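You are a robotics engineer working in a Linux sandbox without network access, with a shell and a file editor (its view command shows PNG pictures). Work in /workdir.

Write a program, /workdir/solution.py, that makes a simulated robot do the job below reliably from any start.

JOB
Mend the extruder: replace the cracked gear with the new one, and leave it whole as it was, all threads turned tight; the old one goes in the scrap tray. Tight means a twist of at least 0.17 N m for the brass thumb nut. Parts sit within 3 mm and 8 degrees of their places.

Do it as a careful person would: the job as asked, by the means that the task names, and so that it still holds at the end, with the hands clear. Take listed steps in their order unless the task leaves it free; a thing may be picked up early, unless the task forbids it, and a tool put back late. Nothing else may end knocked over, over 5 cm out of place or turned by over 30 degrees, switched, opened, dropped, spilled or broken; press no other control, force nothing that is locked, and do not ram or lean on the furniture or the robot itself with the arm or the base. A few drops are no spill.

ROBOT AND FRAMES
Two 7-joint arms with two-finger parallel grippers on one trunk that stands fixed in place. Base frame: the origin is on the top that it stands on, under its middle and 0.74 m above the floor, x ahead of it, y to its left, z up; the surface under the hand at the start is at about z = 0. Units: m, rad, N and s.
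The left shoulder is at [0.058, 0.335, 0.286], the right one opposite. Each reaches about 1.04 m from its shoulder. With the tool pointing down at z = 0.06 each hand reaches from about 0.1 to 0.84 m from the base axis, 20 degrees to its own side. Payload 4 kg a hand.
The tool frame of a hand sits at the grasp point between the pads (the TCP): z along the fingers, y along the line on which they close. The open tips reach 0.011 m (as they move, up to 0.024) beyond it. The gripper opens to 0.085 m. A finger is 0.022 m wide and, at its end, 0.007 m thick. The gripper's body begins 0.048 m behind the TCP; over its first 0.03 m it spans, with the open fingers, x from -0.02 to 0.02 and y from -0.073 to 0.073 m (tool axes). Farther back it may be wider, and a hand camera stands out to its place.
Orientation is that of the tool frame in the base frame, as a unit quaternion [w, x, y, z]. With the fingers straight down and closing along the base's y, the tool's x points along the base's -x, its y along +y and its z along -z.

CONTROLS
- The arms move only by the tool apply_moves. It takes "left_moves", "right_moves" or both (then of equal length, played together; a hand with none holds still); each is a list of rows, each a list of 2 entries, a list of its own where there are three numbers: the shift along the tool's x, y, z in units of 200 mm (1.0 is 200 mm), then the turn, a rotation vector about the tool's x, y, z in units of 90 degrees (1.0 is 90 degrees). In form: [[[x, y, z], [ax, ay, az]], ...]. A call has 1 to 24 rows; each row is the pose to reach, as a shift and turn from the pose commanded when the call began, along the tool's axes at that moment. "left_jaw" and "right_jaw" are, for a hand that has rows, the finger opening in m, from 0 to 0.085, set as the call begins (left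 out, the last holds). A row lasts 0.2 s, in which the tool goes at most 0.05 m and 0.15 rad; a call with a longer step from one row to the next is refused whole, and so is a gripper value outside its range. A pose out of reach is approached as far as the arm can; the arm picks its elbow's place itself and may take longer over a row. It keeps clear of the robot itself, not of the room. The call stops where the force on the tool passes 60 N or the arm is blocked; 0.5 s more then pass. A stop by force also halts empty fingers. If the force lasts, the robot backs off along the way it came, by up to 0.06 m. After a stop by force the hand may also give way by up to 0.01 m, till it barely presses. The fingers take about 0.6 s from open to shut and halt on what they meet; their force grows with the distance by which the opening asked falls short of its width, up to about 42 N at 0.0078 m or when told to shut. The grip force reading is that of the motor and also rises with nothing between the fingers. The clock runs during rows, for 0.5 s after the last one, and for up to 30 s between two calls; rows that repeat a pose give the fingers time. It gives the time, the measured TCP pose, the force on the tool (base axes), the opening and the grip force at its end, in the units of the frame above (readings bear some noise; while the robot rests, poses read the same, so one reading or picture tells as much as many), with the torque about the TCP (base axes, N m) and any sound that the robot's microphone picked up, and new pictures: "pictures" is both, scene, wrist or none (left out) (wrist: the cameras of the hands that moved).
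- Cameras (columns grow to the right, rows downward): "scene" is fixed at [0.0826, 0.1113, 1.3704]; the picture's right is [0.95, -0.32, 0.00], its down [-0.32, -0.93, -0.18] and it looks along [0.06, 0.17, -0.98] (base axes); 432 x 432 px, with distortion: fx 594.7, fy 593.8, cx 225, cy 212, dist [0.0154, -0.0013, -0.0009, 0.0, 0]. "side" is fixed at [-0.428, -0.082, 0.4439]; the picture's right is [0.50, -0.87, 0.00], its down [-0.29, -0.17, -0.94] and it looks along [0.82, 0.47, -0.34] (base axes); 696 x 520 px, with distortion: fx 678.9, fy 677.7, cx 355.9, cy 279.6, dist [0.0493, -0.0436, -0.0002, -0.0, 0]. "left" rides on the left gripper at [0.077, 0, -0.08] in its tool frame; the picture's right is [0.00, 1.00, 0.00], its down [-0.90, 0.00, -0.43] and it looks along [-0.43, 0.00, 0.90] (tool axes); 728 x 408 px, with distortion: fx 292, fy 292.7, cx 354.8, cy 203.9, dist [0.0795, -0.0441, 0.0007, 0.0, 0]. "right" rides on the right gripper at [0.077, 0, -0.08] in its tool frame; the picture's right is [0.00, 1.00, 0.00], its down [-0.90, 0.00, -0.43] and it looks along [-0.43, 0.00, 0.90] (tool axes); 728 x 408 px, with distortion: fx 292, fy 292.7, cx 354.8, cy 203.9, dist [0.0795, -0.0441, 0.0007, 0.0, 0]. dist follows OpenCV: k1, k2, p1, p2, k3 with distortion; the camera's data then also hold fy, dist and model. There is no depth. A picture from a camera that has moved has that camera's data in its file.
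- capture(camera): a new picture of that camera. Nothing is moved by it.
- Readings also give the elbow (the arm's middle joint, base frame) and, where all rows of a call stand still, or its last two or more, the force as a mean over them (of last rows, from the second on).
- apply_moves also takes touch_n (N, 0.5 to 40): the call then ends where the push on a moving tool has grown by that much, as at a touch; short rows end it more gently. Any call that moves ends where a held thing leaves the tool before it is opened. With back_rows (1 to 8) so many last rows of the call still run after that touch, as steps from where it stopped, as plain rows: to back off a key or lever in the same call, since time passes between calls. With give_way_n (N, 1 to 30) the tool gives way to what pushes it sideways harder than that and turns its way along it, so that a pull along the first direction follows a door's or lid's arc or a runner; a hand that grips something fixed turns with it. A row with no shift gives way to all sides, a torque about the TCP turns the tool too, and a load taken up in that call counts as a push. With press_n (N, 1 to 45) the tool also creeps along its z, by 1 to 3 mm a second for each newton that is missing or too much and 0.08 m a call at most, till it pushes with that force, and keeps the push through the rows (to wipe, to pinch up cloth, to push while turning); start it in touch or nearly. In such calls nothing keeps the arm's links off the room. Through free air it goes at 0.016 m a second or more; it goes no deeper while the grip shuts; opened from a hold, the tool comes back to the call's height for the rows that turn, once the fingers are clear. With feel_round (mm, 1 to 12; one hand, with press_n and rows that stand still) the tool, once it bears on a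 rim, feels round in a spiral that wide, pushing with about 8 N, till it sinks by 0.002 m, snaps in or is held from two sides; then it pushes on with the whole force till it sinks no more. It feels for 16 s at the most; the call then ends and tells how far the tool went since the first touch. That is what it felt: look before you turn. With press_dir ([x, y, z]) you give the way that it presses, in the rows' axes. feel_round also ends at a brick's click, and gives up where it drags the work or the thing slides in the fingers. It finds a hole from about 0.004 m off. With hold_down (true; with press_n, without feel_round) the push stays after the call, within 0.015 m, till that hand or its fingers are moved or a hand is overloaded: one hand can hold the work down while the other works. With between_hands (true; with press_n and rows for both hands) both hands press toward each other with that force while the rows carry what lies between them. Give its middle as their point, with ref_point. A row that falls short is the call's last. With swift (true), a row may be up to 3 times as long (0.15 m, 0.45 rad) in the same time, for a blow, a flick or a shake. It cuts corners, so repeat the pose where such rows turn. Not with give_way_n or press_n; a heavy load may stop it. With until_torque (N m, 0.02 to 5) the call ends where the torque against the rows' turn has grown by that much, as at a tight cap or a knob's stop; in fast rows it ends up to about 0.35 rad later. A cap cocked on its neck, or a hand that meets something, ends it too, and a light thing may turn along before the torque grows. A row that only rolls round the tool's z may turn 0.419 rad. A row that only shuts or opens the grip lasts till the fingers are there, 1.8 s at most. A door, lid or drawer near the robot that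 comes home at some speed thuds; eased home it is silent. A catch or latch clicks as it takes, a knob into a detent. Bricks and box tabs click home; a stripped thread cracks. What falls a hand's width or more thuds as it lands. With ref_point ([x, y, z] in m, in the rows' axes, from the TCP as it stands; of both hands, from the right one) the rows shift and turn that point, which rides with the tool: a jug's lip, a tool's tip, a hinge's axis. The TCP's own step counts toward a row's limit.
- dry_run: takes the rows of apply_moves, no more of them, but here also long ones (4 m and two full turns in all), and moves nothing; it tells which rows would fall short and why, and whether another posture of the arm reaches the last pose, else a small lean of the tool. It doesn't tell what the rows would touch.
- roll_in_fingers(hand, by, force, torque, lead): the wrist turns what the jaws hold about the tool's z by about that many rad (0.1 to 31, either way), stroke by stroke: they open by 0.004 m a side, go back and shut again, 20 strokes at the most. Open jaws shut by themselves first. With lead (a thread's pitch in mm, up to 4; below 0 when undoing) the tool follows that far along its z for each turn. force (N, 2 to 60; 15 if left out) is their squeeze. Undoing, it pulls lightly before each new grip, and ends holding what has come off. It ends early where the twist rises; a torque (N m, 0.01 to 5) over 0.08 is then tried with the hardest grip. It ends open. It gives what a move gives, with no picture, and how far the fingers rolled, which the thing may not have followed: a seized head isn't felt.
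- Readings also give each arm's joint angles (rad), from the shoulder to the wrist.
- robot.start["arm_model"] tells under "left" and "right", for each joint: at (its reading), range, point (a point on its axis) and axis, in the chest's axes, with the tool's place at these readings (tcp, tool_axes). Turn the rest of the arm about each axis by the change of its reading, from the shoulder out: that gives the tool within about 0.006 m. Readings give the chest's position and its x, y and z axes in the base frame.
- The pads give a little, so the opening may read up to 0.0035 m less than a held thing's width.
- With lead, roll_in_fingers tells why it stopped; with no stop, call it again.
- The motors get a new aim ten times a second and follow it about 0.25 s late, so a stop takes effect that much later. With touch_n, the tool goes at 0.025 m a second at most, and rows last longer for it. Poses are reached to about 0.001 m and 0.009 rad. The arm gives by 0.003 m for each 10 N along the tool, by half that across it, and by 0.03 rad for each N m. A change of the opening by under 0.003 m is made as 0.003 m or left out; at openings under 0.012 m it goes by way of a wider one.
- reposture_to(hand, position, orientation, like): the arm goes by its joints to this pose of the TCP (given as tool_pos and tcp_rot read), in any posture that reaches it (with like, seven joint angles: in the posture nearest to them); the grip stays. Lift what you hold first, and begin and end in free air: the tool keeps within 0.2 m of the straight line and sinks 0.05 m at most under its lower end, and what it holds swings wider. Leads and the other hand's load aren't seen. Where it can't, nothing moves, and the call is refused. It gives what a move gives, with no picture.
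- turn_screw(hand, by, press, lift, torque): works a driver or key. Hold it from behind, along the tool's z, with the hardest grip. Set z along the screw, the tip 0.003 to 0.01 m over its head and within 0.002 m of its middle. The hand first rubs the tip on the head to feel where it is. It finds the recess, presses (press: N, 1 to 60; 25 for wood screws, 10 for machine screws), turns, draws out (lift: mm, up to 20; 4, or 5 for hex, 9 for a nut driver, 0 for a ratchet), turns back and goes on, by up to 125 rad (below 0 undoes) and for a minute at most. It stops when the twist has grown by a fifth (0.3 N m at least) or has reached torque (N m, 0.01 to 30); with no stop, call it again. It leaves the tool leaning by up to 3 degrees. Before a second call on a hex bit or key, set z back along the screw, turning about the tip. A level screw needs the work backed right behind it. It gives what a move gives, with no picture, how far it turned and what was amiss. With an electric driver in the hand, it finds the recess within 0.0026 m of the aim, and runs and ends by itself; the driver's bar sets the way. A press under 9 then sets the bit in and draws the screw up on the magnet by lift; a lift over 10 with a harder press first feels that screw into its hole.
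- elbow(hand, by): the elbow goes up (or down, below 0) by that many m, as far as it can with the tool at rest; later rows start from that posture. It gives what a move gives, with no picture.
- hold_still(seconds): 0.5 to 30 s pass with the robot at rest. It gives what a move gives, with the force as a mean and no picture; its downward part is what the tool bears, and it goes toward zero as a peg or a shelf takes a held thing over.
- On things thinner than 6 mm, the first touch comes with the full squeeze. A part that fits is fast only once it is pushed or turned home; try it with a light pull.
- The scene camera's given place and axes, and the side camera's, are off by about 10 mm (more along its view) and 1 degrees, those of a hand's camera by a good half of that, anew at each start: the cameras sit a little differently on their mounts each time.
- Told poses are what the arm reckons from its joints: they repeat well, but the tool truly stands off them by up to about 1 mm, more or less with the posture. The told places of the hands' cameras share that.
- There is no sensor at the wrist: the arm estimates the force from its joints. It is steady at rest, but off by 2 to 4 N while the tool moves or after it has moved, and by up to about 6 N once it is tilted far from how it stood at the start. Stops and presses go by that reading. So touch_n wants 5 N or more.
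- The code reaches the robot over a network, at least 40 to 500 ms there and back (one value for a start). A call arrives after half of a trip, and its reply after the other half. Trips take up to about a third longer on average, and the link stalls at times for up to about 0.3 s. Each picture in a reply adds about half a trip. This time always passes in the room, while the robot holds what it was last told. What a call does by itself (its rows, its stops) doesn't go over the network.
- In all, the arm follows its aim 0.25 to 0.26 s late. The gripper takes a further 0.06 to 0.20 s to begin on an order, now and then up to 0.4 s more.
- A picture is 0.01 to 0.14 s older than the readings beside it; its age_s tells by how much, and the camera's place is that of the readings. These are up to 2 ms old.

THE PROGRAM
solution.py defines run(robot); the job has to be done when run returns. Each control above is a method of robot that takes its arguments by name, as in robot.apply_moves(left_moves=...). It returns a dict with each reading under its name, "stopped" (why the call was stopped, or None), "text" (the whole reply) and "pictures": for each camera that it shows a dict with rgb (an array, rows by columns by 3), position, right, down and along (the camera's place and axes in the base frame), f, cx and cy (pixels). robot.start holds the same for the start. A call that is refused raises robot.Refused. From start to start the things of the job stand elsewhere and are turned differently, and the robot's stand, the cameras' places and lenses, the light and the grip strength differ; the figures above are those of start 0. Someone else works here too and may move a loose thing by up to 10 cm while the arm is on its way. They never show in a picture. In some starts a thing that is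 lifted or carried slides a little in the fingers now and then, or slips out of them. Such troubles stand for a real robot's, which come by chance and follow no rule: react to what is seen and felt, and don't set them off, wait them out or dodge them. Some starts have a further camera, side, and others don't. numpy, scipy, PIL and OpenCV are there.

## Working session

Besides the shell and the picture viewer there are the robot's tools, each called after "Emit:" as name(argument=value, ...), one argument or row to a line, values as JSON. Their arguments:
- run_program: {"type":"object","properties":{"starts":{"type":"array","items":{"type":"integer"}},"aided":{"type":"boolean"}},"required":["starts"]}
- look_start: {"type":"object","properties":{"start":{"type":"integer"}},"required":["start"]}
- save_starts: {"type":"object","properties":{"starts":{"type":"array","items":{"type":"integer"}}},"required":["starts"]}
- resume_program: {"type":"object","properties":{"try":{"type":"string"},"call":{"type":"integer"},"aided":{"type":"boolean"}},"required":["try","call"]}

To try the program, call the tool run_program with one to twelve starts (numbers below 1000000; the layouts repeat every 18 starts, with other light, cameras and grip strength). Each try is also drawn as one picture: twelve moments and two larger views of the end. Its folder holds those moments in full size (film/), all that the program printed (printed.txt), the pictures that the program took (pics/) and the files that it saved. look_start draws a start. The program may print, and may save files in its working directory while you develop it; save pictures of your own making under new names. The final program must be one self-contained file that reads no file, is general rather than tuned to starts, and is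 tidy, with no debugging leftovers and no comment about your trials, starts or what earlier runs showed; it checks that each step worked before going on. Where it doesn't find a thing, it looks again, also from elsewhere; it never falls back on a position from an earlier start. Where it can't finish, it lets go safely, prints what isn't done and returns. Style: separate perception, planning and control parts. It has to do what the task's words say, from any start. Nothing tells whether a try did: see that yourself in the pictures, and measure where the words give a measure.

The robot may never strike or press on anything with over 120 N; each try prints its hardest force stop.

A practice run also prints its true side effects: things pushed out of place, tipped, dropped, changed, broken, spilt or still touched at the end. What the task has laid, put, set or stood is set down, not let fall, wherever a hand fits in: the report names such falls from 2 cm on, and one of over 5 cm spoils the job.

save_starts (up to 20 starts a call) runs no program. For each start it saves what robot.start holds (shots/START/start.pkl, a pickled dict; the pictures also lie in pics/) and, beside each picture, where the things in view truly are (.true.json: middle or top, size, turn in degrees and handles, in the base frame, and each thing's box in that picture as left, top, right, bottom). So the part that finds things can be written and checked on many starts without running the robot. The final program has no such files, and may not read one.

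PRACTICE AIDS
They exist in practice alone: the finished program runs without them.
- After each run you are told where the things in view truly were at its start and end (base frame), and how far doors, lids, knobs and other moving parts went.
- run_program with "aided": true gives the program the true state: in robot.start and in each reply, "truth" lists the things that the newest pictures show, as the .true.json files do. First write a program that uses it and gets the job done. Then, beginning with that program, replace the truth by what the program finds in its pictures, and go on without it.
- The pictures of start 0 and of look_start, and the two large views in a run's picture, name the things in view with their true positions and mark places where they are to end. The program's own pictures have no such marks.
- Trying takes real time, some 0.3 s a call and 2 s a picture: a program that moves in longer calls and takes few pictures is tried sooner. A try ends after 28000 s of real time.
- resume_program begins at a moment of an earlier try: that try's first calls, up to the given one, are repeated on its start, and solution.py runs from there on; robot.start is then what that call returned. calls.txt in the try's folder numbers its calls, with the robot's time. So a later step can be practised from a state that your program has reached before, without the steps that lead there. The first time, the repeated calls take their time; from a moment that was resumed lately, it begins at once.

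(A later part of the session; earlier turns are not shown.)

```bash
cd /workdir && cat src/p3_perception.py
```

```text
# =============================================================================
# Perception
# =============================================================================

WOOD_TINT = np.array([0.09, -0.19])
"""By how much the table's top differs from grey, in log(red/green) and log(blue/green)."""


def disc(span):
    return cv2.getStructuringElement(cv2.MORPH_ELLIPSE, (span, span))


class Camera:
    """What has been learnt about one camera: how it sits on its mount and how it shows the table."""

    def __init__(self):
        self.mount = np.zeros(6)
        self.wood = None
        self.calibrated = False

    def learn_colours(self, view):
        """The table's colour is the commonest one that has a grey to go with it."""
        colours, seen = view.sample(lattice(np.arange(-0.1, 0.6, 0.004), np.arange(-0.5, 0.6, 0.004), 0)[:, :, 0])
        colours = colours[seen & (colours[..., 2] > 4.2) & (colours[..., 2] < 5.53)]
        bins = np.arange(-0.6, 0.6, 0.01)
        counts = ndimage.gaussian_filter(np.histogram2d(colours[:, 0], colours[:, 1], (bins, bins))[0], 2)
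        greys = ndimage.shift(ndimage.gaussian_filter(counts, 2), WOOD_TINT / 0.01, order=1)
        likely = np.exp(-0.5 * ((bins[:-1] - WOOD_TINT[1]) / 0.15) ** 2)
        score = counts * np.sqrt(greys + 0.002 * counts.max()) * likely
        tint = bins[list(np.unravel_index(score.argmax(), score.shape))] + 0.005
        alike = colours[np.abs(colours[:, :2] - tint).max(1) < 0.05]
        self.wood = np.median(alike, 0) if len(alike) else np.r_[WOOD_TINT, 5.0]


class View:
    """One picture. `hand` and `opening` tell where the fingers hide it, if it is a hand camera's."""

    def __init__(self, picture, camera, hand=None, opening=0.0):
        self.camera = camera
        self.hand = hand
        axes = np.array([picture["right"], picture["down"], picture["along"]], float).T
        self.told = Frame(np.array(picture["position"], float), Rotation.from_matrix(axes).as_matrix())
        self.focus = np.array([picture["f"], picture.get("fy", picture["f"])])
        self.middle = np.array([picture["cx"], picture["cy"]])
        self.distortion = np.array(picture.get("dist", np.zeros(5)), float)
        self.rgb = cv2.GaussianBlur(np.asarray(picture["rgb"], np.float32), (0, 0), 0.6)
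        light = np.log(self.rgb + 8)
        self.colours = np.dstack([light[..., 0] - light[..., 1], light[..., 2] - light[..., 1], light[..., 1]])
        self.clear = np.ones(self.rgb.shape[:2], np.uint8)
        if hand is not None:
            self.hide_fingers(opening)

    @property
    def eye(self):
        return self.told.nudged(self.camera.mount)

    def hide_fingers(self, opening):
        tip = fingertip(opening)
        inner, outer = opening / 2 - 0.0015, opening / 2 + 0.009
        sections = [(tip + 0.001, 0.012, inner, outer), (tip - 0.04, 0.012, inner, outer + 0.006),
                    (tip - 0.045, 0.015, inner, outer + 0.02), (-0.055, 0.02, inner, 0.075)]
        for side, k in itertools.product((-1, 1), range(len(sections) - 1)):
            corners = [(x, side * y, z) for z, half, near, far in sections[k:k + 2]
                       for x in (-half, half) for y in (near, far)]
            self.paint(self.clear, self.hand.outward(corners), 0)

    def paint(self, mask, corners, value):
        if (self.eye.inward(corners)[:, 2] > 0.01).all():
            pixels = np.clip(self.project(corners), -3000, 3000)
            cv2.fillConvexPoly(mask, cv2.convexHull(np.round(pixels).astype(np.int32)), value)

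    def project(self, points, eye=None):
        local = (eye or self.eye).inward(points)
        flat = local[..., :2] / np.maximum(local[..., 2:], 1e-4)
        x, y = flat[..., 0], flat[..., 1]
        k1, k2, p1, p2, k3 = self.distortion
        square = np.minimum(x * x + y * y, 2.0)
        gain = 1 + square * (k1 + square * (k2 + square * k3))
        bent = np.stack([x * gain + 2 * p1 * x * y + p2 * (square + 2 * x * x),
                         y * gain + p1 * (square + 2 * y * y) + 2 * p2 * x * y], -1)
        return np.clip(bent * self.focus + self.middle, -1e4, 1e4)

    def pixel_size(self, point):
        return max(self.eye.inward(point)[2], 0.05) / self.focus[0]

    @staticmethod
    def read(image, pixels, mode=cv2.INTER_LINEAR):
        return cv2.remap(image, pixels.astype(np.float32), None, mode)

    def sample(self, grid):
        """The colours at a grid of points, and which of the points are in sight."""
        pixels = self.project(grid)
        return self.read(self.colours, pixels), self.read(self.clear, pixels, cv2.INTER_NEAREST) > 0

    def tone(self, name, colours, cell=None):
        """How well colours fit a named tone, from 0 to 1."""
        if name.startswith("not "):
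            return 1 - self.tone(name[4:], colours, cell)
        red, blue, light = np.moveaxis(colours - self.camera.wood.astype(np.float32), -1, 0)
        warmth = 1 + 2.04 * red - 4.3 * blue
        hue = 0.9 * red + 0.43 * blue
        redness = hue + 0.025 * (warmth - 1)
        glare = min(0.24, 5.56 - float(self.camera.wood[2]))

        def pit():
            span = 2 * int(0.0055 / cell) + 1
            return ramp(cv2.morphologyEx(light, cv2.MORPH_BLACKHAT, disc(span)), 0.08, 0.45)

        return {
            "pit": pit,
            "toothed": lambda: ramp(cv2.GaussianBlur(pit(), (0, 0), 0.002 / cell), 0.05, 0.3),
            "wood": lambda: (ramp(warmth, 0.3, 0.55) * ramp(warmth, 3.0, 2.2) * ramp(np.abs(hue), 0.11, 0.07)
                             * ramp(light, -1.4, -1.0)),
            "orange": lambda: ramp(redness, 0.04, 0.11) * ramp(warmth, 0.7, 1.3),
            "brass": lambda: np.maximum(ramp(redness, -0.01, -0.07) * ramp(warmth, 0.7, 1.3),
                                        0.8 * ramp(light, glare - 0.08, glare)),
            "grey": lambda: ramp(warmth, 0.8, 0.45) * ramp(light, -1.0, -0.6),
            "tan": lambda: ramp(warmth, 0.5, 0.9) * ramp(hue, 0.2, 0.1),
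            "slate": lambda: ramp(warmth, 0.6, 0.25) * ramp(light, 0.35, 0.1) * ramp(light, -2.0, -1.6),
            "dark": lambda: ramp(light, -0.15, -0.45),
        }[name]()


UNSEEN = 0.35
"""How well a point that is out of sight counts as fitting any tone."""


@dataclass
class Sighting:
    frame: Frame
    score: float


def best_of(sightings):
    return max(sightings, key=lambda sighting: sighting.score)


def search(view, part, centre, reach, on_table=True, avoid=()):
    """The upright pose within `reach` of `centre`, at its height, at which the part's tones fit best.

    `avoid` lists (place, radius) where it is not to be looked for."""
    cell = max(0.7 * view.pixel_size(centre), part.radius / 50, reach / 400)
    tones = part.tones + ((("wood", part.surround),) if on_table else ())
    margin = int(max(np.hypot(points[:, 0], points[:, 1]).max() for _, points in tones) / cell) + 2
    half = int(reach / cell) + 1 + margin
    steps = np.arange(-half, half + 1) * cell
    grid = lattice(steps, steps, 0)[:, :, 0] + centre
    yaws = np.arange(0, part.period or 1e-9, min(1.5 * cell / part.radius, 5 * DEGREE))

    promise = (np.linalg.norm(grid - centre, axis=-1) <= reach).astype(np.float32)
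    for place, radius in avoid:
        promise *= np.linalg.norm((grid - place)[..., :2], axis=-1) > radius
    samples = {z: view.sample(grid + z * UP) for z in {points[0, 2] for _, points in tones}}
    layers = []
    for name, points in tones:
        colours, seen = samples[points[0, 2]]
        layer = np.where(seen, view.tone(name, colours, cell), UNSEEN).astype(np.float32)
        cells = np.round([points[:, :3] @ turn_z(yaw).T / cell for yaw in yaws]).astype(int)
        kernel = np.zeros((2 * margin + 1,) * 2, np.float32)
        np.add.at(kernel, (cells[..., 0] + margin, cells[..., 1] + margin), 1 / cells[..., 0].size)
        promise *= cv2.filter2D(layer * seen, -1, kernel) + 0.01
        layers.append((layer.ravel(), cells[..., 0] * len(steps) + cells[..., 1]))

    count = min(2500, int((promise > 0).sum()))
    if not count:
        return Sighting(Frame.upright(centre), 0.0)
    places = np.argpartition(-promise.ravel(), count)[:count]
    scores = np.prod([[layer[places[:, None] + offsets].mean(1) for offsets in by_yaw] for layer, by_yaw in layers], 0)
    best_yaw, best_place = np.unravel_index(scores.argmax(), scores.shape)
    points = grid.reshape(-1, 3)[places]
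    peak = ((scores[best_yaw] >= 0.95 * scores.max())
            & (np.linalg.norm(points - points[best_place], axis=1) < part.radius / 3))
    return Sighting(Frame.upright(points[peak].mean(0), yaws[best_yaw]), float(scores.max()))


def face_bridge(views, part, frame):
    """Of the bridge's two ways round, the one with the shaft's hole and the screw where they are seen."""
    if part not in (BRIDGE, EXTRUDER):
        return frame
    marks = spots([(SHAFT_X, 0), (SCREW_X, 0)], 0.0015, BRIDGE_TOP if part is EXTRUDER else part.size[2])[None, :, :3]
    ways = [frame, frame.nudged([0, 0, 0, 0, 0, np.pi])]
    return min(ways, key=lambda way: sum(view.tone("orange", view.sample(way.outward(marks))[0]).sum() for view in views))


def find_edges(view, rims, frame, eye, span):
    """For each point of the rims the strongest edge within `span` pixels across it."""
    points = frame.outward(rims[:, :3])
    pixels = view.project(points, eye)
    along = view.project(points + 1e-4 * rims[:, 3:] @ frame.axes.T, eye) - pixels
    across = np.c_[along[:, 1], -along[:, 0]] / (np.linalg.norm(along, axis=1, keepdims=True) + 1e-12)
    offsets = np.arange(-span - 1, span + 1.01, 0.5)
    track = pixels[:, None] + offsets[None, :, None] * across[:, None]
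    profile = view.read(view.rgb, track)
    clear = view.read(view.clear, track, cv2.INTER_NEAREST)
    slope = np.linalg.norm(profile[:, 2:] - profile[:, :-2], axis=2) * clear[:, 2:] * clear[:, :-2]
    offsets = offsets[1:-1]
    peak = np.argmax((slope * np.exp(-0.5 * (offsets / span) ** 2))[:, 1:-1], 1) + 1
    before, top, after = (slope[np.arange(len(peak)), peak + k] for k in (-1, 0, 1))
    offset = offsets[peak] + 0.25 * (before - after) / np.minimum(before - 2 * top + after, -1e-6)
    seen = clear[:, clear.shape[1] // 2 - 2:clear.shape[1] // 2 + 3].all(1)
    found = seen & (top >= before) & (top >= after) & (top > 6)
    return pixels + offset[:, None] * across, across, found, seen


# How far a thing may be expected to shift along and turn about its own axes.
ON_A_LEVEL = np.array([0.01, 0.01, 0, 0, 0, 0.2])
IN_THE_AIR = np.array([0.01, 0.01, 0.01, 0.03, 0.03, 0.2])
IN_THE_FINGERS = np.array([0.0007, 0.0005, 0.003, 0, 0.03, 0.01])
MOUNT_PLAY = np.array([0.005, 0.005, 0.007, 0.01, 0.01, 0.01])


def settle(misses, values, scatter, outlier):
    """Robust least squares on pixel misses, with a unit prior on each value."""
    for _ in range(5):
        miss = misses(values)
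        slopes = np.array([(misses(values + step) - miss) / 1e-4 for step in 1e-4 * np.eye(len(values))])
        weighted = slopes / (1 + (miss / outlier) ** 2) / scatter ** 2
        values = values - np.linalg.solve(weighted @ slopes.T + np.eye(len(values)), weighted @ miss + values)
    return values


def edge_misses(view, part, frame, eye, edges):
    pixels, across, found, _ = edges
    return ((view.project(frame.outward(part.rims[:, :3]), eye) - pixels) * across).sum(1)[found]


def share_on_edges(view, part, frame, edges, within):
    """The share of the rims in sight that lies within so many pixels of an edge."""
    close = np.abs(edge_misses(view, part, frame, view.eye, edges)) < within
    return close.sum() / max(edges[3].sum(), 0.4 * len(part.rims))


def fit(view, part, frame, play=ON_A_LEVEL, spans=(3, 2, 2), pivot=None):
    """Refines a part's pose so that its rims lie on edges; `play` is along the axes of `pivot`."""
    free, eye, pivot = np.flatnonzero(play), view.eye, pivot or frame
    local = pivot.relate(frame)

    def pose(values):
        return pivot.nudged(np.bincount(free, values, 6) * play).carry(local)

    values = np.zeros(len(free))
    for span in spans:
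        edges = find_edges(view, part.rims, pose(values), eye, span)
        values = settle(lambda v: edge_misses(view, part, pose(v), eye, edges), values, 1.5, span / 4)
    return Sighting(pose(values), share_on_edges(view, part, pose(values), edges, 0.8))


def locate(view, part, centre, reach, on_table=True, avoid=()):
    """A part's pose from a hand camera's picture, or None."""
    rough = search(view, part, centre, reach, on_table, avoid)
    if rough.score < part.doubt:
        return None
    frame = face_bridge([view], part, rough.frame)
    if view.camera.calibrated:
        fine = fit(view, part, frame, spans=(4, 3, 2, 2))
    else:
        fine = fit(view, part, frame, IN_THE_AIR, (10, 6, 3, 2) if part.radius > 0.05 else (4, 3, 2, 2))
    return fine if fine.score > 0.4 else None


def sits_at(view, part, frame):
    """Whether a part is seen in this pose."""
    found = fit(view, part, frame, spans=(4, 3, 2, 2))
    return found.score > 0.35 and level_distance(found.frame.origin, frame.origin) < 0.002


def locate_in_hand(view, part, in_hand):
    """How a held part lies in the hand now, given how it lay: it may have slid down and turned between the pads."""
    pads = Frame.upright(view.hand.outward([0, 0, fingertip(part.width) - 0.005]), view.hand.yaw)
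    local = pads.relate(view.hand.carry(in_hand))

    def attempt(sag, tilt):
        return fit(view, part, pads.nudged([0, 0, -sag, 0, tilt, 0]).carry(local), IN_THE_FINGERS, (3, 2, 2), pads)

    best = attempt(0, 0)
    tries = itertools.product(np.arange(6) * 0.002, np.arange(-2, 3) * 7 * DEGREE)
    other = best_of(attempt(*start) for start in tries)
    best = other if other.score > best.score + 0.12 else best
    return Sighting(view.hand.relate(best.frame), best.score)


def glimpse(view, part, centre, reach, on_table, avoid):
    """Where within `reach` of `centre` something most like a part in any posture shows."""
    points = part.tones[0][1] * [1, 1, 0.7, 1, 1, 1]
    tones = tuple((tone, points) for tone, zones in part.looks if "rim" in zones)
    return search(view, replace(part, tones=tones), centre, reach, on_table, avoid)


class Patch:
    """What a view shows of a part about a point, laid out square to the line of sight.

    A part's picture has zones: face and rim of its first solid, the rest, bore and other holes, and what is about it."""
    ZONES = {zone: k + 1 for k, zone in enumerate(("face", "rim", "rest", "bore", "holes", "about"))}

    def __init__(self, view, part, centre, reach):
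        self.part, self.cell = part, min(part.radius / 20, 0.0015)
        eye = view.eye
        self.range = np.linalg.norm(centre - eye.origin)
        towards = Rotation.align_vectors(centre - eye.origin, eye.axes[:, 2])[0].as_matrix()
        self.frame = Frame(eye.origin, towards @ eye.axes)
        self.half, self.play = int(1.15 * part.radius / self.cell) + 6, int(reach / self.cell) + 2
        steps = np.arange(-self.half - self.play, self.half + self.play + 1) * self.cell
        colours, seen = view.sample(self.frame.outward(lattice(steps, steps, self.range)[:, :, 0].swapaxes(0, 1)))
        self.layers = [np.where(seen, view.tone(tone, colours, self.cell), UNSEEN).astype(np.float32) for tone, _ in part.looks]
        self.sieves = [np.isin(np.arange(256), [self.ZONES[zone] for zone in zones.split()]).astype(np.float32)
                       for _, zones in part.looks]

    def cells(self, points):
        local = self.frame.inward(points)
        return local[..., :2] / local[..., 2:] * self.range / self.cell

    def sketch(self, frame):
        """The zones of the part in this pose."""
        sketch = np.zeros((2 * self.half + 1,) * 2, np.uint8)
        height = frame.inward(self.frame.origin)[2]

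        def fill(points, zone):
            corners = np.round(8 * (self.cells(frame.outward(points)) + self.half)).astype(np.int32)
            cv2.fillConvexPoly(sketch, cv2.convexHull(corners), self.ZONES[zone], shift=3)

        for solid in sorted(self.part.solids, key=lambda solid: -abs(height - np.clip(height, solid.bottom, solid.top))):
            first, end = solid is self.part.solids[0], int(height > solid.top)
            fill(solid.corners, "rim" if first else "rest")
            if end or height < solid.bottom:
                fill(solid.corners[end::2], "face" if first else "rest")
                for k, mouth in enumerate(solid.mouths[end]):
                    fill(mouth, "holes" if k else "bore")
        sketch[(sketch == 0) & (cv2.dilate(sketch, disc(11)) > 0)] = self.ZONES["about"]
        return sketch

    def evidence(self, frame):
        """For each of the part's looks its area in this pose, and how much of that fits at each shift across the view."""
        sketch = self.sketch(frame)
        masks = [sieve[sketch] for sieve in self.sieves]
        return [mask.sum() for mask in masks], [cv2.matchTemplate(*pair, cv2.TM_CCORR) for pair in zip(self.layers, masks)]


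def all_postures(part):
    """Axes spread over all the ways in which a part can lie."""
    postures = []
    for tilt in np.arange(0, 181, 18) * DEGREE:
        for side in np.linspace(0, FULL_TURN, int(20 * abs(np.sin(tilt))) + 1, endpoint=False):
            postures += [turn(tilt * heading(side)) @ turn_z(spin)
                         for spin in np.arange(0, min(part.period, np.pi) or 0.1, 15 * DEGREE)]
    return postures


def pose_rater(views, part, centre, extent, step):
    """A function that finds the best place for a part with given axes, its middle within `extent` of `centre`."""
    shifts = lattice(*[np.arange(-round(half / step), round(half / step) + 1) * step for half in extent])
    shifts = shifts.reshape(-1, shifts.shape[2], 3)
    patches = [Patch(view, part, centre, np.linalg.norm(extent)) for view in views]
    offsets = [(patch.cells(centre + shifts) + patch.play).astype(np.float32) for patch in patches]

    def rate(axes):
        frame = Frame(centre - axes @ part.middle, axes)
        area = np.full(len(part.looks), 10.0)
        fitting = 0.6 * area[:, None, None]
        for patch, offset in zip(patches, offsets):
            areas, fits = patch.evidence(frame)
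            area, fitting = area + areas, fitting + [View.read(each, offset) for each in fits]
        lowest = part.lowest(frame) + shifts[0, :, 2]
        at_rest = ramp(np.abs(frame.tilt - np.array(part.rests)).min(), 25 * DEGREE, 0) * ramp(np.abs(lowest), 0.01, 0)
        scores = np.prod(fitting / area[:, None, None], 0) * ramp(lowest, -0.02, -0.002) * (1 + 0.25 * at_rest)
        best = np.unravel_index(scores.argmax(), scores.shape)
        return Sighting(frame.shifted(shifts[best]), float(scores[best]))

    return rate


def find_posture(views, part, centres):
    """The pose of a part that lies anyhow with its middle near one of the centres, from views from several sides."""
    postures, rough = all_postures(part), []
    for centre in centres:
        rate = pose_rater(views, part, centre, (0.03, 0.03, 0.016), 0.002)
        rough += [rate(axes) for axes in postures]
    rough.sort(key=lambda sighting: -sighting.score)
    refined = []
    while rough and len(refined) < 5:
        frame = rough[0].frame
        rough = [other for other in rough if frame.relate(other.frame).tilt > 40 * DEGREE]
        rate = pose_rater(views, part, frame.outward(part.middle), (0.005,) * 3, 0.0005)
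        best = rate(frame.axes)
        for step in np.array([8, 8, 4, 4, 2, 2]) * DEGREE:
            best = best_of(rate(turn(step * np.array(change)) @ best.frame.axes)
                           for change in itertools.product((0, -1, 1), repeat=3))
        refined.append(best)
    return best_of(refined)


class Calibration:
    """Finds how a hand's camera sits on its mount from views of one part that stands on the table."""

    def __init__(self, camera, part):
        self.camera, self.part = camera, part
        self.views, self.edges = [], {}
        self.frame = None

    def add(self, view, sighting):
        """Takes in a view, with the part's pose as it alone shows it, if it does."""
        self.views.append(view)
        if sighting:
            frame = sighting.frame
            self.frame = self.frame or Frame.upright(frame.origin * [1, 1, 0], frame.yaw)
            surplus = frame.yaw - self.frame.yaw - wrap(frame.yaw - self.frame.yaw, min(self.part.period, np.pi) or 1e-9)
            self.edges[view] = find_edges(view, self.part.rims, frame.nudged([0, 0, 0, 0, 0, -surplus]), view.eye, 2)
            self.adjust((30, 3, 1))

    def adjust(self, outliers):
        start = self.frame

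        def unpack(values):
            return start.nudged(np.bincount([0, 1, 5], values[:3], 6) * 2 * ON_A_LEVEL), values[3:] * MOUNT_PLAY

        def misses(values):
            frame, mount = unpack(values)
            return np.concatenate([edge_misses(view, self.part, frame, view.told.nudged(mount), edges)
                                   for view, edges in self.edges.items()])

        values = np.r_[0, 0, 0, self.camera.mount / MOUNT_PLAY]
        for outlier in outliers:
            values = settle(misses, values, 2.5, outlier)
        self.frame, self.camera.mount = unpack(values)

    def finish(self):
        """Fits all views together, and returns whether they agree; if not, what was learnt is dropped."""
        if self.frame is not None:
            for span in (4, 3, 2, 2):
                self.frame = face_bridge(self.views, self.part, self.frame)
                self.edges = {view: find_edges(view, self.part.rims, self.frame, view.eye, span) for view in self.views}
                self.adjust([span / 3])
        agreeing = [share_on_edges(view, self.part, self.frame, edges, 1.2) > 0.4 for view, edges in self.edges.items()]
        self.camera.calibrated = sum(agreeing) >= max(3, len(self.views) - 2)
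        if not self.camera.calibrated:
            self.camera.mount = np.zeros(6)
        return self.camera.calibrated


def flute_ripple(view, base):
    """The ripple that a nut's flutes make along its rim, as a phase at each point, and where that is in sight."""
    rims = np.array([ring(radius, NUT.size[2], 10 * FLUTES)[:, :3] for radius in np.linspace(0.0105, 0.0125, 5)])
    colours, seen = view.sample(base + rims)
    detail = (colours - ndimage.uniform_filter1d(colours, 10, axis=1, mode="wrap")) * [1, 1, 0.5]
    wave = np.exp(1j * FLUTES * np.arctan2(rims[..., 1:2], rims[..., :1]))
    ripple = ndimage.uniform_filter1d(detail * wave, 20, axis=1, mode="wrap")
    return ripple / (np.abs(ripple) + 0.03), ndimage.minimum_filter1d(seen, 20, axis=1, mode="wrap")


def stillness(before, after, base):
    """From 1 if two views from one place show a nut's flutes alike, to -1 if it has turned by half a flute."""
    (first, seen), (second, seen_too) = flute_ripple(before, base), flute_ripple(after, base)
    first, second = first[seen & seen_too], second[seen & seen_too]
    return np.vdot(first, second).real / (np.linalg.norm(first) * np.linalg.norm(second) + 1e-9)
```

```bash
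cd /workdir && cat src/p4_planning.py
```

```text
# =============================================================================
# Planning
#
# A stance is a hand's pose as five numbers: the grasp point's x, y and z, the
# bearing at which the hand's camera stands (yaw), and the lean about the line
# on which the fingers close, positive with the wrist toward the camera.
# =============================================================================

FINGERS_DOWN = np.diag([1.0, -1.0, -1.0])
UPPER_ARM = 0.421
FOREARM = 0.314
HAND_LENGTH = 0.3095
LEANS = np.array([0, 10, -10, 20, -20, 30, -30]) * DEGREE
STEEP_LEANS = np.arange(-60, 46, 5) * DEGREE
TIPPED = 45 * DEGREE
ON_ITS_HEAD = 160 * DEGREE
HOVER = 0.07
LIFT = 0.04
ABOVE_ALL = 0.34
FINGER_ROOM = 0.011
POST = (((0, 0, 0), (0, 0, 0.04), 0.052), ((0.035, 0, 0.095), (-0.07, 0, 0.095), 0.036),
        ((0, 0, 0.1), (-0.165, 0, 0.7), 0.026))


def tool_axes(stances):
    return Rotation.from_euler("ZY", np.reshape(stances, (-1, 5))[:, 3:]).as_matrix() @ FINGERS_DOWN


def tool_frame(stance):
    return Frame(np.array(stance[:3]), tool_axes(stance)[0])


def stance_of(frame, near_yaw):
    yaw = bearing(frame.axes[:, 1]) + np.pi / 2
    return np.r_[frame.origin, near_yaw + wrap(yaw - near_yaw), np.arcsin(-frame.axes[2, 0])]


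def raised(stance, by):
    return stance + [0, 0, by, 0, 0]


def finger_drop(opening, lean):
    """How far the fingertips' lower corner is under the grasp point."""
    return fingertip(opening) * np.cos(lean) + 0.011 * abs(np.sin(lean))


def stance_over(point, aside, height, yaw, lean):
    """The stance that is `aside` from a point toward the camera, and `height` over it; point and yaw may be arrays."""
    point, yaw = np.asarray(point), np.asarray(yaw)
    return np.stack(np.broadcast_arrays(point[..., 0] + aside * np.cos(yaw), point[..., 1] + aside * np.sin(yaw),
                                        point[..., 2] + height, yaw, lean), -1)


def grip_stance(part, base, yaw, lean):
    """The stance that holds an upright part whose underside's middle is at `base`."""
    aside = (fingertip(part.width) - 0.005) * np.sin(lean)
    return stance_over(base, aside, part.tip_height + finger_drop(part.width, lean), yaw, lean)


def pinch_stance(point, width, floor, yaw, lean):
    """The stance whose pads close on a point with their lower end, as far as the floor lets them."""
    corner = 0.008 * np.clip(lean / (40 * DEGREE), -1, 1) * ramp(point[2] - floor, 0.02, 0.008)
    aside = (fingertip(width) - 0.004) * np.sin(lean) - corner * np.cos(lean)
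    return stance_over(point, aside, max(floor + 0.002 - point[2], -0.012) + finger_drop(width, lean), yaw, lean)


def level_lean(in_hand):
    """The lean at which a held part is upright."""
    return np.arctan2(-in_hand.axes[0, 2], -in_hand.axes[2, 2])


def placing_stance(in_hand, base, yaw):
    """The stance that holds a part upright at `base`, given how it lies in the hand."""
    stance = np.array([0, 0, 0, yaw, level_lean(in_hand)])
    stance[:3] = base - tool_axes(stance)[0] @ in_hand.origin
    return stance


def laying_stance(part, in_hand, opening, place, yaw, lean):
    """The stance with a held part's middle over a place, and the part or else the fingers down on it."""
    frame = tool_frame([0, 0, 0, yaw, lean]).carry(in_hand)
    height = max(-part.lowest(frame), finger_drop(opening, lean))
    return np.r_[place - frame.outward(part.middle) * [1, 1, 0] + height * UP, yaw, lean]


def pointing(part, frame):
    """The bearing along which the fingers are to pass a part, or None if any will do."""
    if np.sin(frame.tilt) > (np.sin(TIPPED) if part.long else 0.2):
        return bearing(frame.axes[:, 2])
    return frame.yaw + np.pi / 2 * (frame.tilt > TIPPED) if part.long else None


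def yaw_lead(in_hand, lean):
    """The hand's yaw less that of the part that it holds."""
    return -tool_frame([0, 0, 0, 0, lean]).carry(in_hand).yaw


def between(start, end, step, turn_step):
    """Stances from after `start` up to `end`, no farther apart than the steps."""
    change = np.asarray(end) - start
    count = int(np.ceil(max(np.linalg.norm(change[:3]) / step, np.linalg.norm(change[3:]) / turn_step, 1e-9)))
    return start + np.arange(1, count + 1)[:, None] / count * change


def passes(track, stance):
    miss = track - stance
    return bool(((np.linalg.norm(miss[:, :3], axis=1) < 0.02) & (np.linalg.norm(miss[:, 3:], axis=1) < 0.2)).any())


def hand_balls(opening):
    """The hand as balls in its own frame: x, y, z, radius."""
    balls = [(0, 0, z, 0.045) for z in np.arange(-0.13, -0.32, -0.036)]
    balls += [(0.081, 0, -0.092, 0.02), (0.052, 0, -0.105, 0.012), (-0.034, 0, -0.093, 0.021), (0, 0, -0.07, 0.024)]
    for side in (-1, 1):
        balls += [(0, side * (opening / 2 + 0.002), fingertip(opening) - 0.01, 0.01),
                  (0, side * (opening / 2 + 0.008), -0.012, 0.014), (0, side * (opening / 2 + 0.016), -0.035, 0.017),
                  (0, side * (0.048 + 0.08 * opening), -0.05 - 0.22 * opening, 0.019), (0.058, side * 0.03, -0.143, 0.022)]
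    return np.array(balls)


def finger_balls(opening):
    """The hand as balls, with the fingers' ends in finer detail."""
    ends = [(x * (0.011 - radius), side * (opening / 2 + radius), fingertip(opening) - back, radius)
            for back, radius in ((0.0035, 0.0035), (0.011, 0.004), (0.02, 0.005)) for x in (-1, 0, 1) for side in (-1, 1)]
    balls = hand_balls(opening)
    return np.vstack([balls[balls[:, 2] < 0], ends])


def part_balls(part, in_hand):
    """A held part as balls in the hand's frame."""
    length, width, height = part.size
    radius = height / 2
    centres = outline(length / 2 - radius, width / 2 - radius, radius, 4 if part.long else 2, 1)[:, :3]
    return np.c_[in_hand.outward(centres), np.full(len(centres), radius)]


def forearm_direction(spans):
    """From the elbow to the wrist, for wrists at these spans from the shoulder, with the elbow up."""
    reach = np.linalg.norm(spans, axis=1)
    dip = np.arccos(np.clip((reach ** 2 + FOREARM ** 2 - UPPER_ARM ** 2) / (2 * reach * FOREARM), -1, 1))
    slope, way = np.arcsin(spans[:, 2] / reach) - dip, np.arctan2(spans[:, 1], spans[:, 0])
    return np.c_[np.cos(slope) * np.cos(way), np.cos(slope) * np.sin(way), np.sin(slope)]


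def segment_distance(points, start, end):
    start, along = np.asarray(start, float), np.subtract(end, start)
    share = np.clip((points - start) @ along / (along @ along), 0, 1)
    return np.linalg.norm(points - start - share[..., None] * along, axis=-1)


@dataclass(eq=False)
class Thing:
    """A part and where it is believed to be. It is not `in_the_way` while it is held or lost."""
    part: Part
    frame: Frame
    in_the_way: bool = True

    def distance(self, points):
        local = self.frame.inward(points)
        return np.min([solid.distance(local) for solid in self.part.solids], 0)

    def hull(self):
        return self.frame.outward(np.vstack([solid.corners for solid in self.part.solids]))

    def footprint(self):
        return self.hull() * [1, 1, 0]

    def box(self, margin):
        length, width, height = self.part.size
        return self.frame.outward(list(itertools.product((-length / 2 - margin, length / 2 + margin),
                                                         (-width / 2 - margin, width / 2 + margin), (0, height))))


class Space:
    """Where there is room: air through which a camera has seen the table or a known thing, and bare places on the table."""
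    LOW = np.array([-0.3, -0.6, 0.005])
    SHAPE = (110, 145, 30)
    CELL = 0.01

    def __init__(self):
        self.cells = self.LOW + self.CELL * np.moveaxis(np.indices(self.SHAPE), 0, -1)
        self.air = np.zeros(self.SHAPE, bool)
        self.bare = np.zeros(self.SHAPE[:2], bool)
        self.depth = self.elbow_room = None

    def absorb(self, view, things):
        wood = (view.tone("wood", view.colours) > 0.5).astype(np.uint8) * view.clear
        wood = cv2.morphologyEx(wood, cv2.MORPH_OPEN, np.ones((5, 5), np.uint8))
        self.bare |= view.read(wood, view.project(self.cells[:, :, 0] * [1, 1, 0]), cv2.INTER_NEAREST) > 0
        for thing in things:
            if thing.part is not LEAFLET:
                view.paint(wood, thing.box(0.008), 1)
            elif view.hand is None:
                view.paint(wood, thing.hull(), 1)
        pixels = view.project(self.cells.reshape(-1, self.SHAPE[2], 3))
        self.air |= view.read(wood * view.clear, pixels, cv2.INTER_NEAREST).reshape(self.SHAPE) > 0
        self.depth = None

    def refresh(self, body):
        """Measures the room at each cell. What is unseen counts as an obstacle if it is of some size and stands."""
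        if self.depth is None:
            air = self.air | ndimage.binary_opening(self.bare, np.ones((4, 4)))[:, :, None]
            for start, end, radius in body:
                air |= segment_distance(self.cells, start, end) < radius + 0.03
            blobs, _ = ndimage.label(ndimage.binary_opening(~air, np.ones((3, 3, 3))))
            air = ~np.isin(blobs, np.setdiff1d(blobs[:, :, 0], 0))
            air = np.pad(air, ((0, 0), (0, 0), (0, 8)), constant_values=True)
            self.depth = self.CELL * (ndimage.distance_transform_edt(air) - ndimage.distance_transform_edt(~air))
            self.elbow_room = self.CELL * (ndimage.distance_transform_edt(self.bare) - 0.5)

    def lookup(self, table, points):
        index = np.moveaxis((points - self.LOW) / self.CELL, -1, 0)
        return ndimage.map_coordinates(table, index[:table.ndim], order=1, mode="nearest")


@dataclass
class Grip:
    """How a hand is to hold a part: one lean, and a yaw at each place where it has to be."""
    side: str
    lean: float
    yaws: list
    cost: float


@dataclass
class Hold:
    """How a hand holds a part: by `stance`, if the part stands at the origin and the hand's yaw is 0.

    `lead` is the hand's yaw less the part's, or None if that is free."""
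    side: str
    stance: np.ndarray
    lead: float = None

    @staticmethod
    def plain(side, part, lean, lead=None):
        return Hold(side, grip_stance(part, np.zeros(3), 0.0, lean), lead)

    def at(self, bases, yaws):
        x, y, z, _, lean = self.stance
        sideways = y * np.stack([-np.sin(yaws), np.cos(yaws), 0 * yaws], -1)
        return stance_over(bases + sideways, x, z, yaws, lean)


@dataclass
class Pinch:
    """A way to get at a part that lies anyhow. It is `tight` if a finger may meet something else."""
    side: str
    stance: np.ndarray
    width: float
    cost: float
    tight: bool


@dataclass
class Stroke:
    """The yaws between which a hand can turn a nut."""
    lean: float
    low: float
    high: float
    pace: float


BARRED = 50.0


class Planner:
    def __init__(self, shoulders):
        self.shoulders = shoulders
        self.space = Space()
        self.things = []
        self.limbs = {side: [] for side in shoulders}
        self.body = list(POST) + [(shoulder * [1, 1, 0], shoulder + 0.02 * UP, 0.047) for shoulder in shoulders.values()]

    def facing(self, side, point):
        return bearing(np.asarray(point)[:3] - self.shoulders[side])

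    def yaws(self, side, point, step=15 * DEGREE):
        return self.facing(side, point) + np.arange(-np.pi, np.pi + 1e-6, step)

    def strain(self, side, stances, balls, ignore=()):
        """For each stance how near it is to each limit: 0 with room to spare, 1 at the limit.

        The limits are the robot's own body, reach, the wrist's twist, known things and unseen space."""
        self.space.refresh(self.body)
        shape, stances = np.shape(stances)[:-1], np.reshape(stances, (-1, 5))
        axes = tool_axes(stances)
        wrist = stances[:, :3] - HAND_LENGTH * axes[:, :, 2]
        span = wrist - self.shoulders[side]
        forearm = forearm_direction(span)
        points = np.concatenate([stances[:, None, :3] + np.einsum("mij,nj->mni", axes, balls[:, :3]),
                                 wrist[:, None] - np.array([[0.06], [0.12]]) * forearm[:, None]], 1)
        radii = np.r_[balls[:, 3], 0.045, 0.045]

        def gap(distances):
            return (np.min(distances, 0) - radii).min(1) if len(distances) else np.ones(len(stances))

        others = [limb for other, limbs in self.limbs.items() if other != side for limb in limbs]
        body = gap([segment_distance(points, start, end) - radius for start, end, radius in self.body + others])
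        things = gap([thing.distance(points) for thing in self.things if thing.in_the_way and thing not in ignore])
        unseen = gap([self.space.lookup(self.space.depth, points)])
        reach = np.linalg.norm(span, axis=1)
        bend = np.arccos(np.clip((forearm * axes[:, :, 2]).sum(1), -1, 1)) / DEGREE
        twist = np.abs(stances[:, 3] - np.arctan2(span[:, 1], span[:, 0])) / DEGREE
        joints = np.max([(reach - 0.66) / 0.055, (0.32 - reach) / 0.055, (bend - 104) / 10, (25 - bend) / 15], 0)
        terms = [(0.034 - body) / 0.024, joints, (twist - 140) / 40, (0.02 - things) / 0.018, (0.04 - unseen) / 0.03]
        return np.maximum(np.stack(terms, -1), 0).reshape(*shape, -1)

    def cost(self, side, stances, balls, ignore=(), strict=False):
        """The robot's own limits bar a stance; if `strict`, so do the others."""
        strain = self.strain(side, stances, balls, ignore)
        barred = (strain[..., :5 if strict else 3] > 1).any(-1)
        return (np.minimum(strain, 1) ** 2 + 5 * np.clip(strain - 1, 0, 2)).sum(-1) + BARRED * barred

    def visit_cost(self, side, stances, width, ignore, strict=False):
        """What it costs to come down to stances from above, with the fingers open round something so wide."""
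        balls = hand_balls(width + FINGER_ROOM)
        return np.max([self.cost(side, raised(stances, lift), balls, ignore, strict) for lift in (0, HOVER)], 0)

    def yaws_along(self, side, point, way):
        """The yaws that go along a bearing, one way round or the other; all yaws if it is None."""
        middle = self.facing(side, point)
        return self.yaws(side, point) if way is None else middle + wrap(way + np.array([0, np.pi]) - middle)

    def grips(self, part, places, sides=("left", "right"), leans=LEANS):
        """The grips that serve at all places, best first. A place is a frame and the things to ignore there."""
        grips = []
        for side, lean, flip in itertools.product(sides, leans, (0, 1) if part.long else (0,)):
            yaws, total = [], 2.5 * abs(lean) + 4 * lean ** 2
            for frame, ignore in places:
                options = self.yaws_along(side, frame.origin, pointing(part, frame))
                options = options[[flip]] if part.long else options
                costs = self.visit_cost(side, grip_stance(part, frame.origin, options, lean), part.width, ignore)
                costs = costs + 0.03 * np.abs(options - (yaws[-1] if yaws else self.facing(side, frame.origin)))
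                yaws.append(options[costs.argmin()])
                total += costs.min()
            if total < BARRED:
                grips.append(Grip(side, lean, yaws, total))
        return sorted(grips, key=lambda grip: grip.cost)

    def approaches(self, thing, side, stances, width, failed):
        """Yields as pinches those stances at a thing that the arm can take; they cost more if like a `failed` one."""
        balls = finger_balls(width and width + FINGER_ROOM)
        tight = self.strain(side, stances, balls, [thing])[:, 3] > 1.05
        costs = np.max([self.cost(side, raised(stances, lift), balls, [thing]) for lift in (0, HOVER)], 0)
        for stance, cost, squeezed in zip(stances, costs, tight):
            again = sum(passes(stance[None], other) for other in failed)
            if cost < BARRED:
                yield Pinch(side, stance, width, cost + stance[4] ** 2 + 2 * again + 4 * squeezed, squeezed)

    def pinches(self, thing, failed, bound_for=None):
        """The ways to take a part that lies anyhow, best first.

        The best can lay it in the thing that it is `bound_for`, or else turn it farthest toward upright."""
        part, frame = thing.part, thing.frame
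        points, width = part.flanks if frame.tilt > TIPPED else part.handles
        goal = part.rests[1] if frame.tilt > ON_ITS_HEAD else max(frame.tilt - np.pi / 2, 20 * DEGREE)
        found = []
        for side, point in itertools.product(self.shoulders, points):
            place = frame.outward(point)
            yaws = self.yaws_along(side, place, pointing(part, frame))
            stances = np.vstack([pinch_stance(place, width, max(part.lowest(frame), 0), yaws, lean) for lean in STEEP_LEANS])
            for pinch in self.approaches(thing, side, stances, width, failed):
                if bound_for:
                    pinch.cost += min(self.delivery(Hold.plain(side, part, pinch.stance[4]), width, bound_for)[1], 4)
                else:
                    level = level_lean(tool_frame(pinch.stance).relate(frame))
                    tilt = abs(level - np.clip(level, STEEP_LEANS[0], STEEP_LEANS[-1]))
                    pinch.cost += 4 * max(tilt - goal, 0) + 20 * abs(point[0])
                found.append(pinch)
        return sorted(found, key=lambda pinch: pinch.cost)

    def delivery(self, hold, width, tray, yaw_now=None):
        """The best yaw at which a hold lays its part in a tray, and what that costs."""
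        floor = tray.frame.origin + TRAY_FLOOR * UP
        yaws = self.yaws(hold.side, floor)
        costs = self.visit_cost(hold.side, hold.at(floor, yaws), width, [tray])
        costs += 0.1 * np.abs(yaws - (yaws.mean() if yaw_now is None else yaw_now))
        return yaws[costs.argmin()], costs.min()

    def drags(self, thing, failed):
        """The ways to set the shut fingers on a part on the table, best first, and the shift that gives it most room."""
        part, frame, footprint = thing.part, thing.frame, thing.footprint()
        height = max(frame.outward(solid.corners)[:, 2].max() for solid in part.solids)
        top = np.r_[frame.outward(part.solids[0].corners.mean(0))[:2], height]

        def room_along(shift):
            rooms = [self.room(thing, footprint + share * shift) for share in (0.3, 1)]
            return sum(room.min() + room.mean() for room in rooms)

        found = []
        for side in self.shoulders:
            stances = np.vstack([pinch_stance(top, 0, height, self.yaws(side, top), lean) for lean in LEANS])
            found += self.approaches(thing, side, stances, 0, failed)
        return sorted(found, key=lambda pinch: pinch.cost), max(ring(0.04, 0, 16)[:, :3], key=room_along)

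    def room(self, thing, points):
        """How far points on the table are from all that is not bare table or this thing."""
        self.space.refresh(self.body)
        others = [other.distance(points) - 0.008 for other in self.things if other.in_the_way and other is not thing]
        return np.min([self.space.lookup(self.space.elbow_room, points), *others], 0)

    def strokes(self, side, base, ignore):
        """The ways to turn a nut whose underside is at `base`, fastest first."""
        balls, strokes = hand_balls(NUT.width + FINGER_ROOM), []
        for lean in np.arange(-30, 31, 5) * DEGREE:
            yaws = self.yaws(side, base, 4 * DEGREE)
            stances = grip_stance(NUT, base, yaws, lean)
            strain = np.maximum(self.strain(side, stances, balls, ignore), self.strain(side, raised(stances, 0.03), balls, ignore))
            for limits, doubt in ((5, 1), (3, 10)):
                runs, count = ndimage.label((strain[:, :limits] <= 1).all(1))
                for run in range(1, count + 1):
                    inside = np.flatnonzero(runs == run)
                    while len(inside) > (36 if abs(lean) > DEGREE else 50):
                        inside = inside[1:] if strain[inside[0]].sum() > strain[inside[-1]].sum() else inside[:-1]
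                    width = yaws[inside[-1]] - yaws[inside[0]]
                    if width > 35 * DEGREE:
                        pace = (2.5 / width + (2.9 if abs(lean) > DEGREE else 1.0)) * (1 + abs(lean)) * doubt
                        strokes.append(Stroke(lean, yaws[inside[0]], yaws[inside[-1]], pace))
        return sorted(strokes, key=lambda stroke: stroke.pace)

    def parking(self, thing, holds, near, yaw_now, shun=()):
        """The best place on the table for a thing that all the holds reach, and the first hold's yaw there; or None."""
        part = thing.part
        length, width, _ = part.size
        steps = np.arange(-0.44, 0.45, 0.02)
        bases = lattice(near[0] + steps, near[1] + steps, 0).reshape(-1, 3)
        for place in shun:
            bases = bases[np.linalg.norm(bases - place * [1, 1, 0], axis=1) > 0.05]
        self.space.refresh(self.body)
        remoteness = (4 * np.linalg.norm(bases - near * [1, 1, 0], axis=1)
                      + 0.6 * ramp(self.space.lookup(self.space.depth, bases), 0.16, 0.05))
        best, least = None, BARRED
        turns = [0.0] if holds[0].lead is None else np.arange(0, FULL_TURN, 15 * DEGREE)
        for yaw in turns:
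            cores = bases[:, None] + np.linspace(-1, 1, 3)[:, None] * (length - width) / 2 * heading(yaw)
            room = self.room(thing, cores).min(1) - width / 2
            costs = remoteness + 2.5 * ramp(room, 0.06, 0.012) ** 3
            chosen = np.flatnonzero(room > 0.012)
            chosen = chosen[np.argsort(costs[chosen])[:400 // len(turns) + 150]]
            if not len(chosen):
                continue
            places, costs, first = bases[chosen], costs[chosen], None
            for hold in holds:
                middle = np.array([[self.facing(hold.side, place)] for place in places])
                yaws = middle + (np.arange(-165, 166, 15) * DEGREE if hold.lead is None else wrap(yaw + hold.lead - middle))
                visits = self.visit_cost(hold.side, hold.at(places[:, None], yaws), width, [thing], True)
                if first is None:
                    visits = visits + 0.12 * np.abs(yaws - yaw_now)
                    first = yaws[np.arange(len(yaws)), visits.argmin(1)]
                costs = costs + visits.min(1)
            if costs.min() < least:
                best, least = (Frame.upright(places[costs.argmin()], yaw), first[costs.argmin()]), costs.min()
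        return best

    def vantages(self, side, target, height, balls, ahead=0.015, leans=LEANS):
        """Stances about `height` over a target that lies `ahead` on the camera's side, and their costs, best first."""
        options = itertools.product(leans, (-0.02, 0, 0.04), (-0.05, 0, 0.05), self.yaws(side, target),
                                    (height, height + 0.06, max(height, ABOVE_ALL - target[2])))
        lean, more, aside, yaw, over = np.array(list(options)).T
        behind = ahead + more - over * np.tan(lean)
        stances = np.c_[target[0] - behind * np.cos(yaw) - aside * np.sin(yaw),
                        target[1] - behind * np.sin(yaw) + aside * np.cos(yaw), target[2] + over, yaw, lean]
        costs = (self.cost(side, stances, balls, strict=True) + 6 * (np.abs(more) + np.abs(aside)) + 2 * np.abs(lean)
                 + 2 * (over > height) + 15 * (over - height))
        order = [k for k in np.argsort(costs) if costs[k] < BARRED]
        return stances[order], costs[order]

    def routes(self, side, start, end, balls):
        """Ways from one stance to another, best first, each as its corners and as a track of stances."""
        line = (end - start)[:3] * [1, 1, 0]
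        along = heading(bearing(line))
        across = np.cross(UP, along)
        lowest = min(start[2], end[2])
        routes = [[end]]
        for height in {start[2], end[2], max(start[2], end[2]) + 0.03, *np.maximum(lowest, (0.13, 0.18, 0.26, ABOVE_ALL, 0.39))}:
            first, last = raised(start, height - start[2]), raised(end, height - end[2])
            routes += [[first, last, end], [first, end], [last, end]]
            for aside, ahead, share in itertools.product((-0.16, -0.08, -0.03, 0, 0.03, 0.08, 0.16), (-0.08, 0, 0.08), (0, 0.5, 1)):
                via = (first + last) / 2 + np.r_[aside * across + ahead * along, 0, 0]
                corners = [np.r_[via[:3], first[3:]], np.r_[via[:3], last[3:]]] if share == 0.5 else \
                    [np.r_[via[:3], first[3:] + share * (last - first)[3:]]]
                routes.append([first, *corners, last, end])
                if share and abs(start[2] - end[2]) > 0.1:
                    routes += [[first, *corners, end], [*corners, last, end]]
        tracks = [np.vstack([between(a, b, 0.025, 0.25) for a, b in zip([start] + route, route)]) for route in routes]
        strain = self.strain(side, np.vstack(tracks + [start, end]), balls)
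        excess = np.maximum(strain[:-2] - np.maximum(strain[-2:].max(0) + 0.02, 0.4), 0).sum(1)
        costs = [0.02 * len(track) + 0.01 * len(route) + 6 * part.max() + 0.3 * part.sum()
                 for route, track, part in zip(routes, tracks, np.split(excess, np.cumsum([len(t) for t in tracks])))]
        return [(routes[k], tracks[k]) for k in np.argsort(costs) if costs[k] < min(costs) + 6]
```

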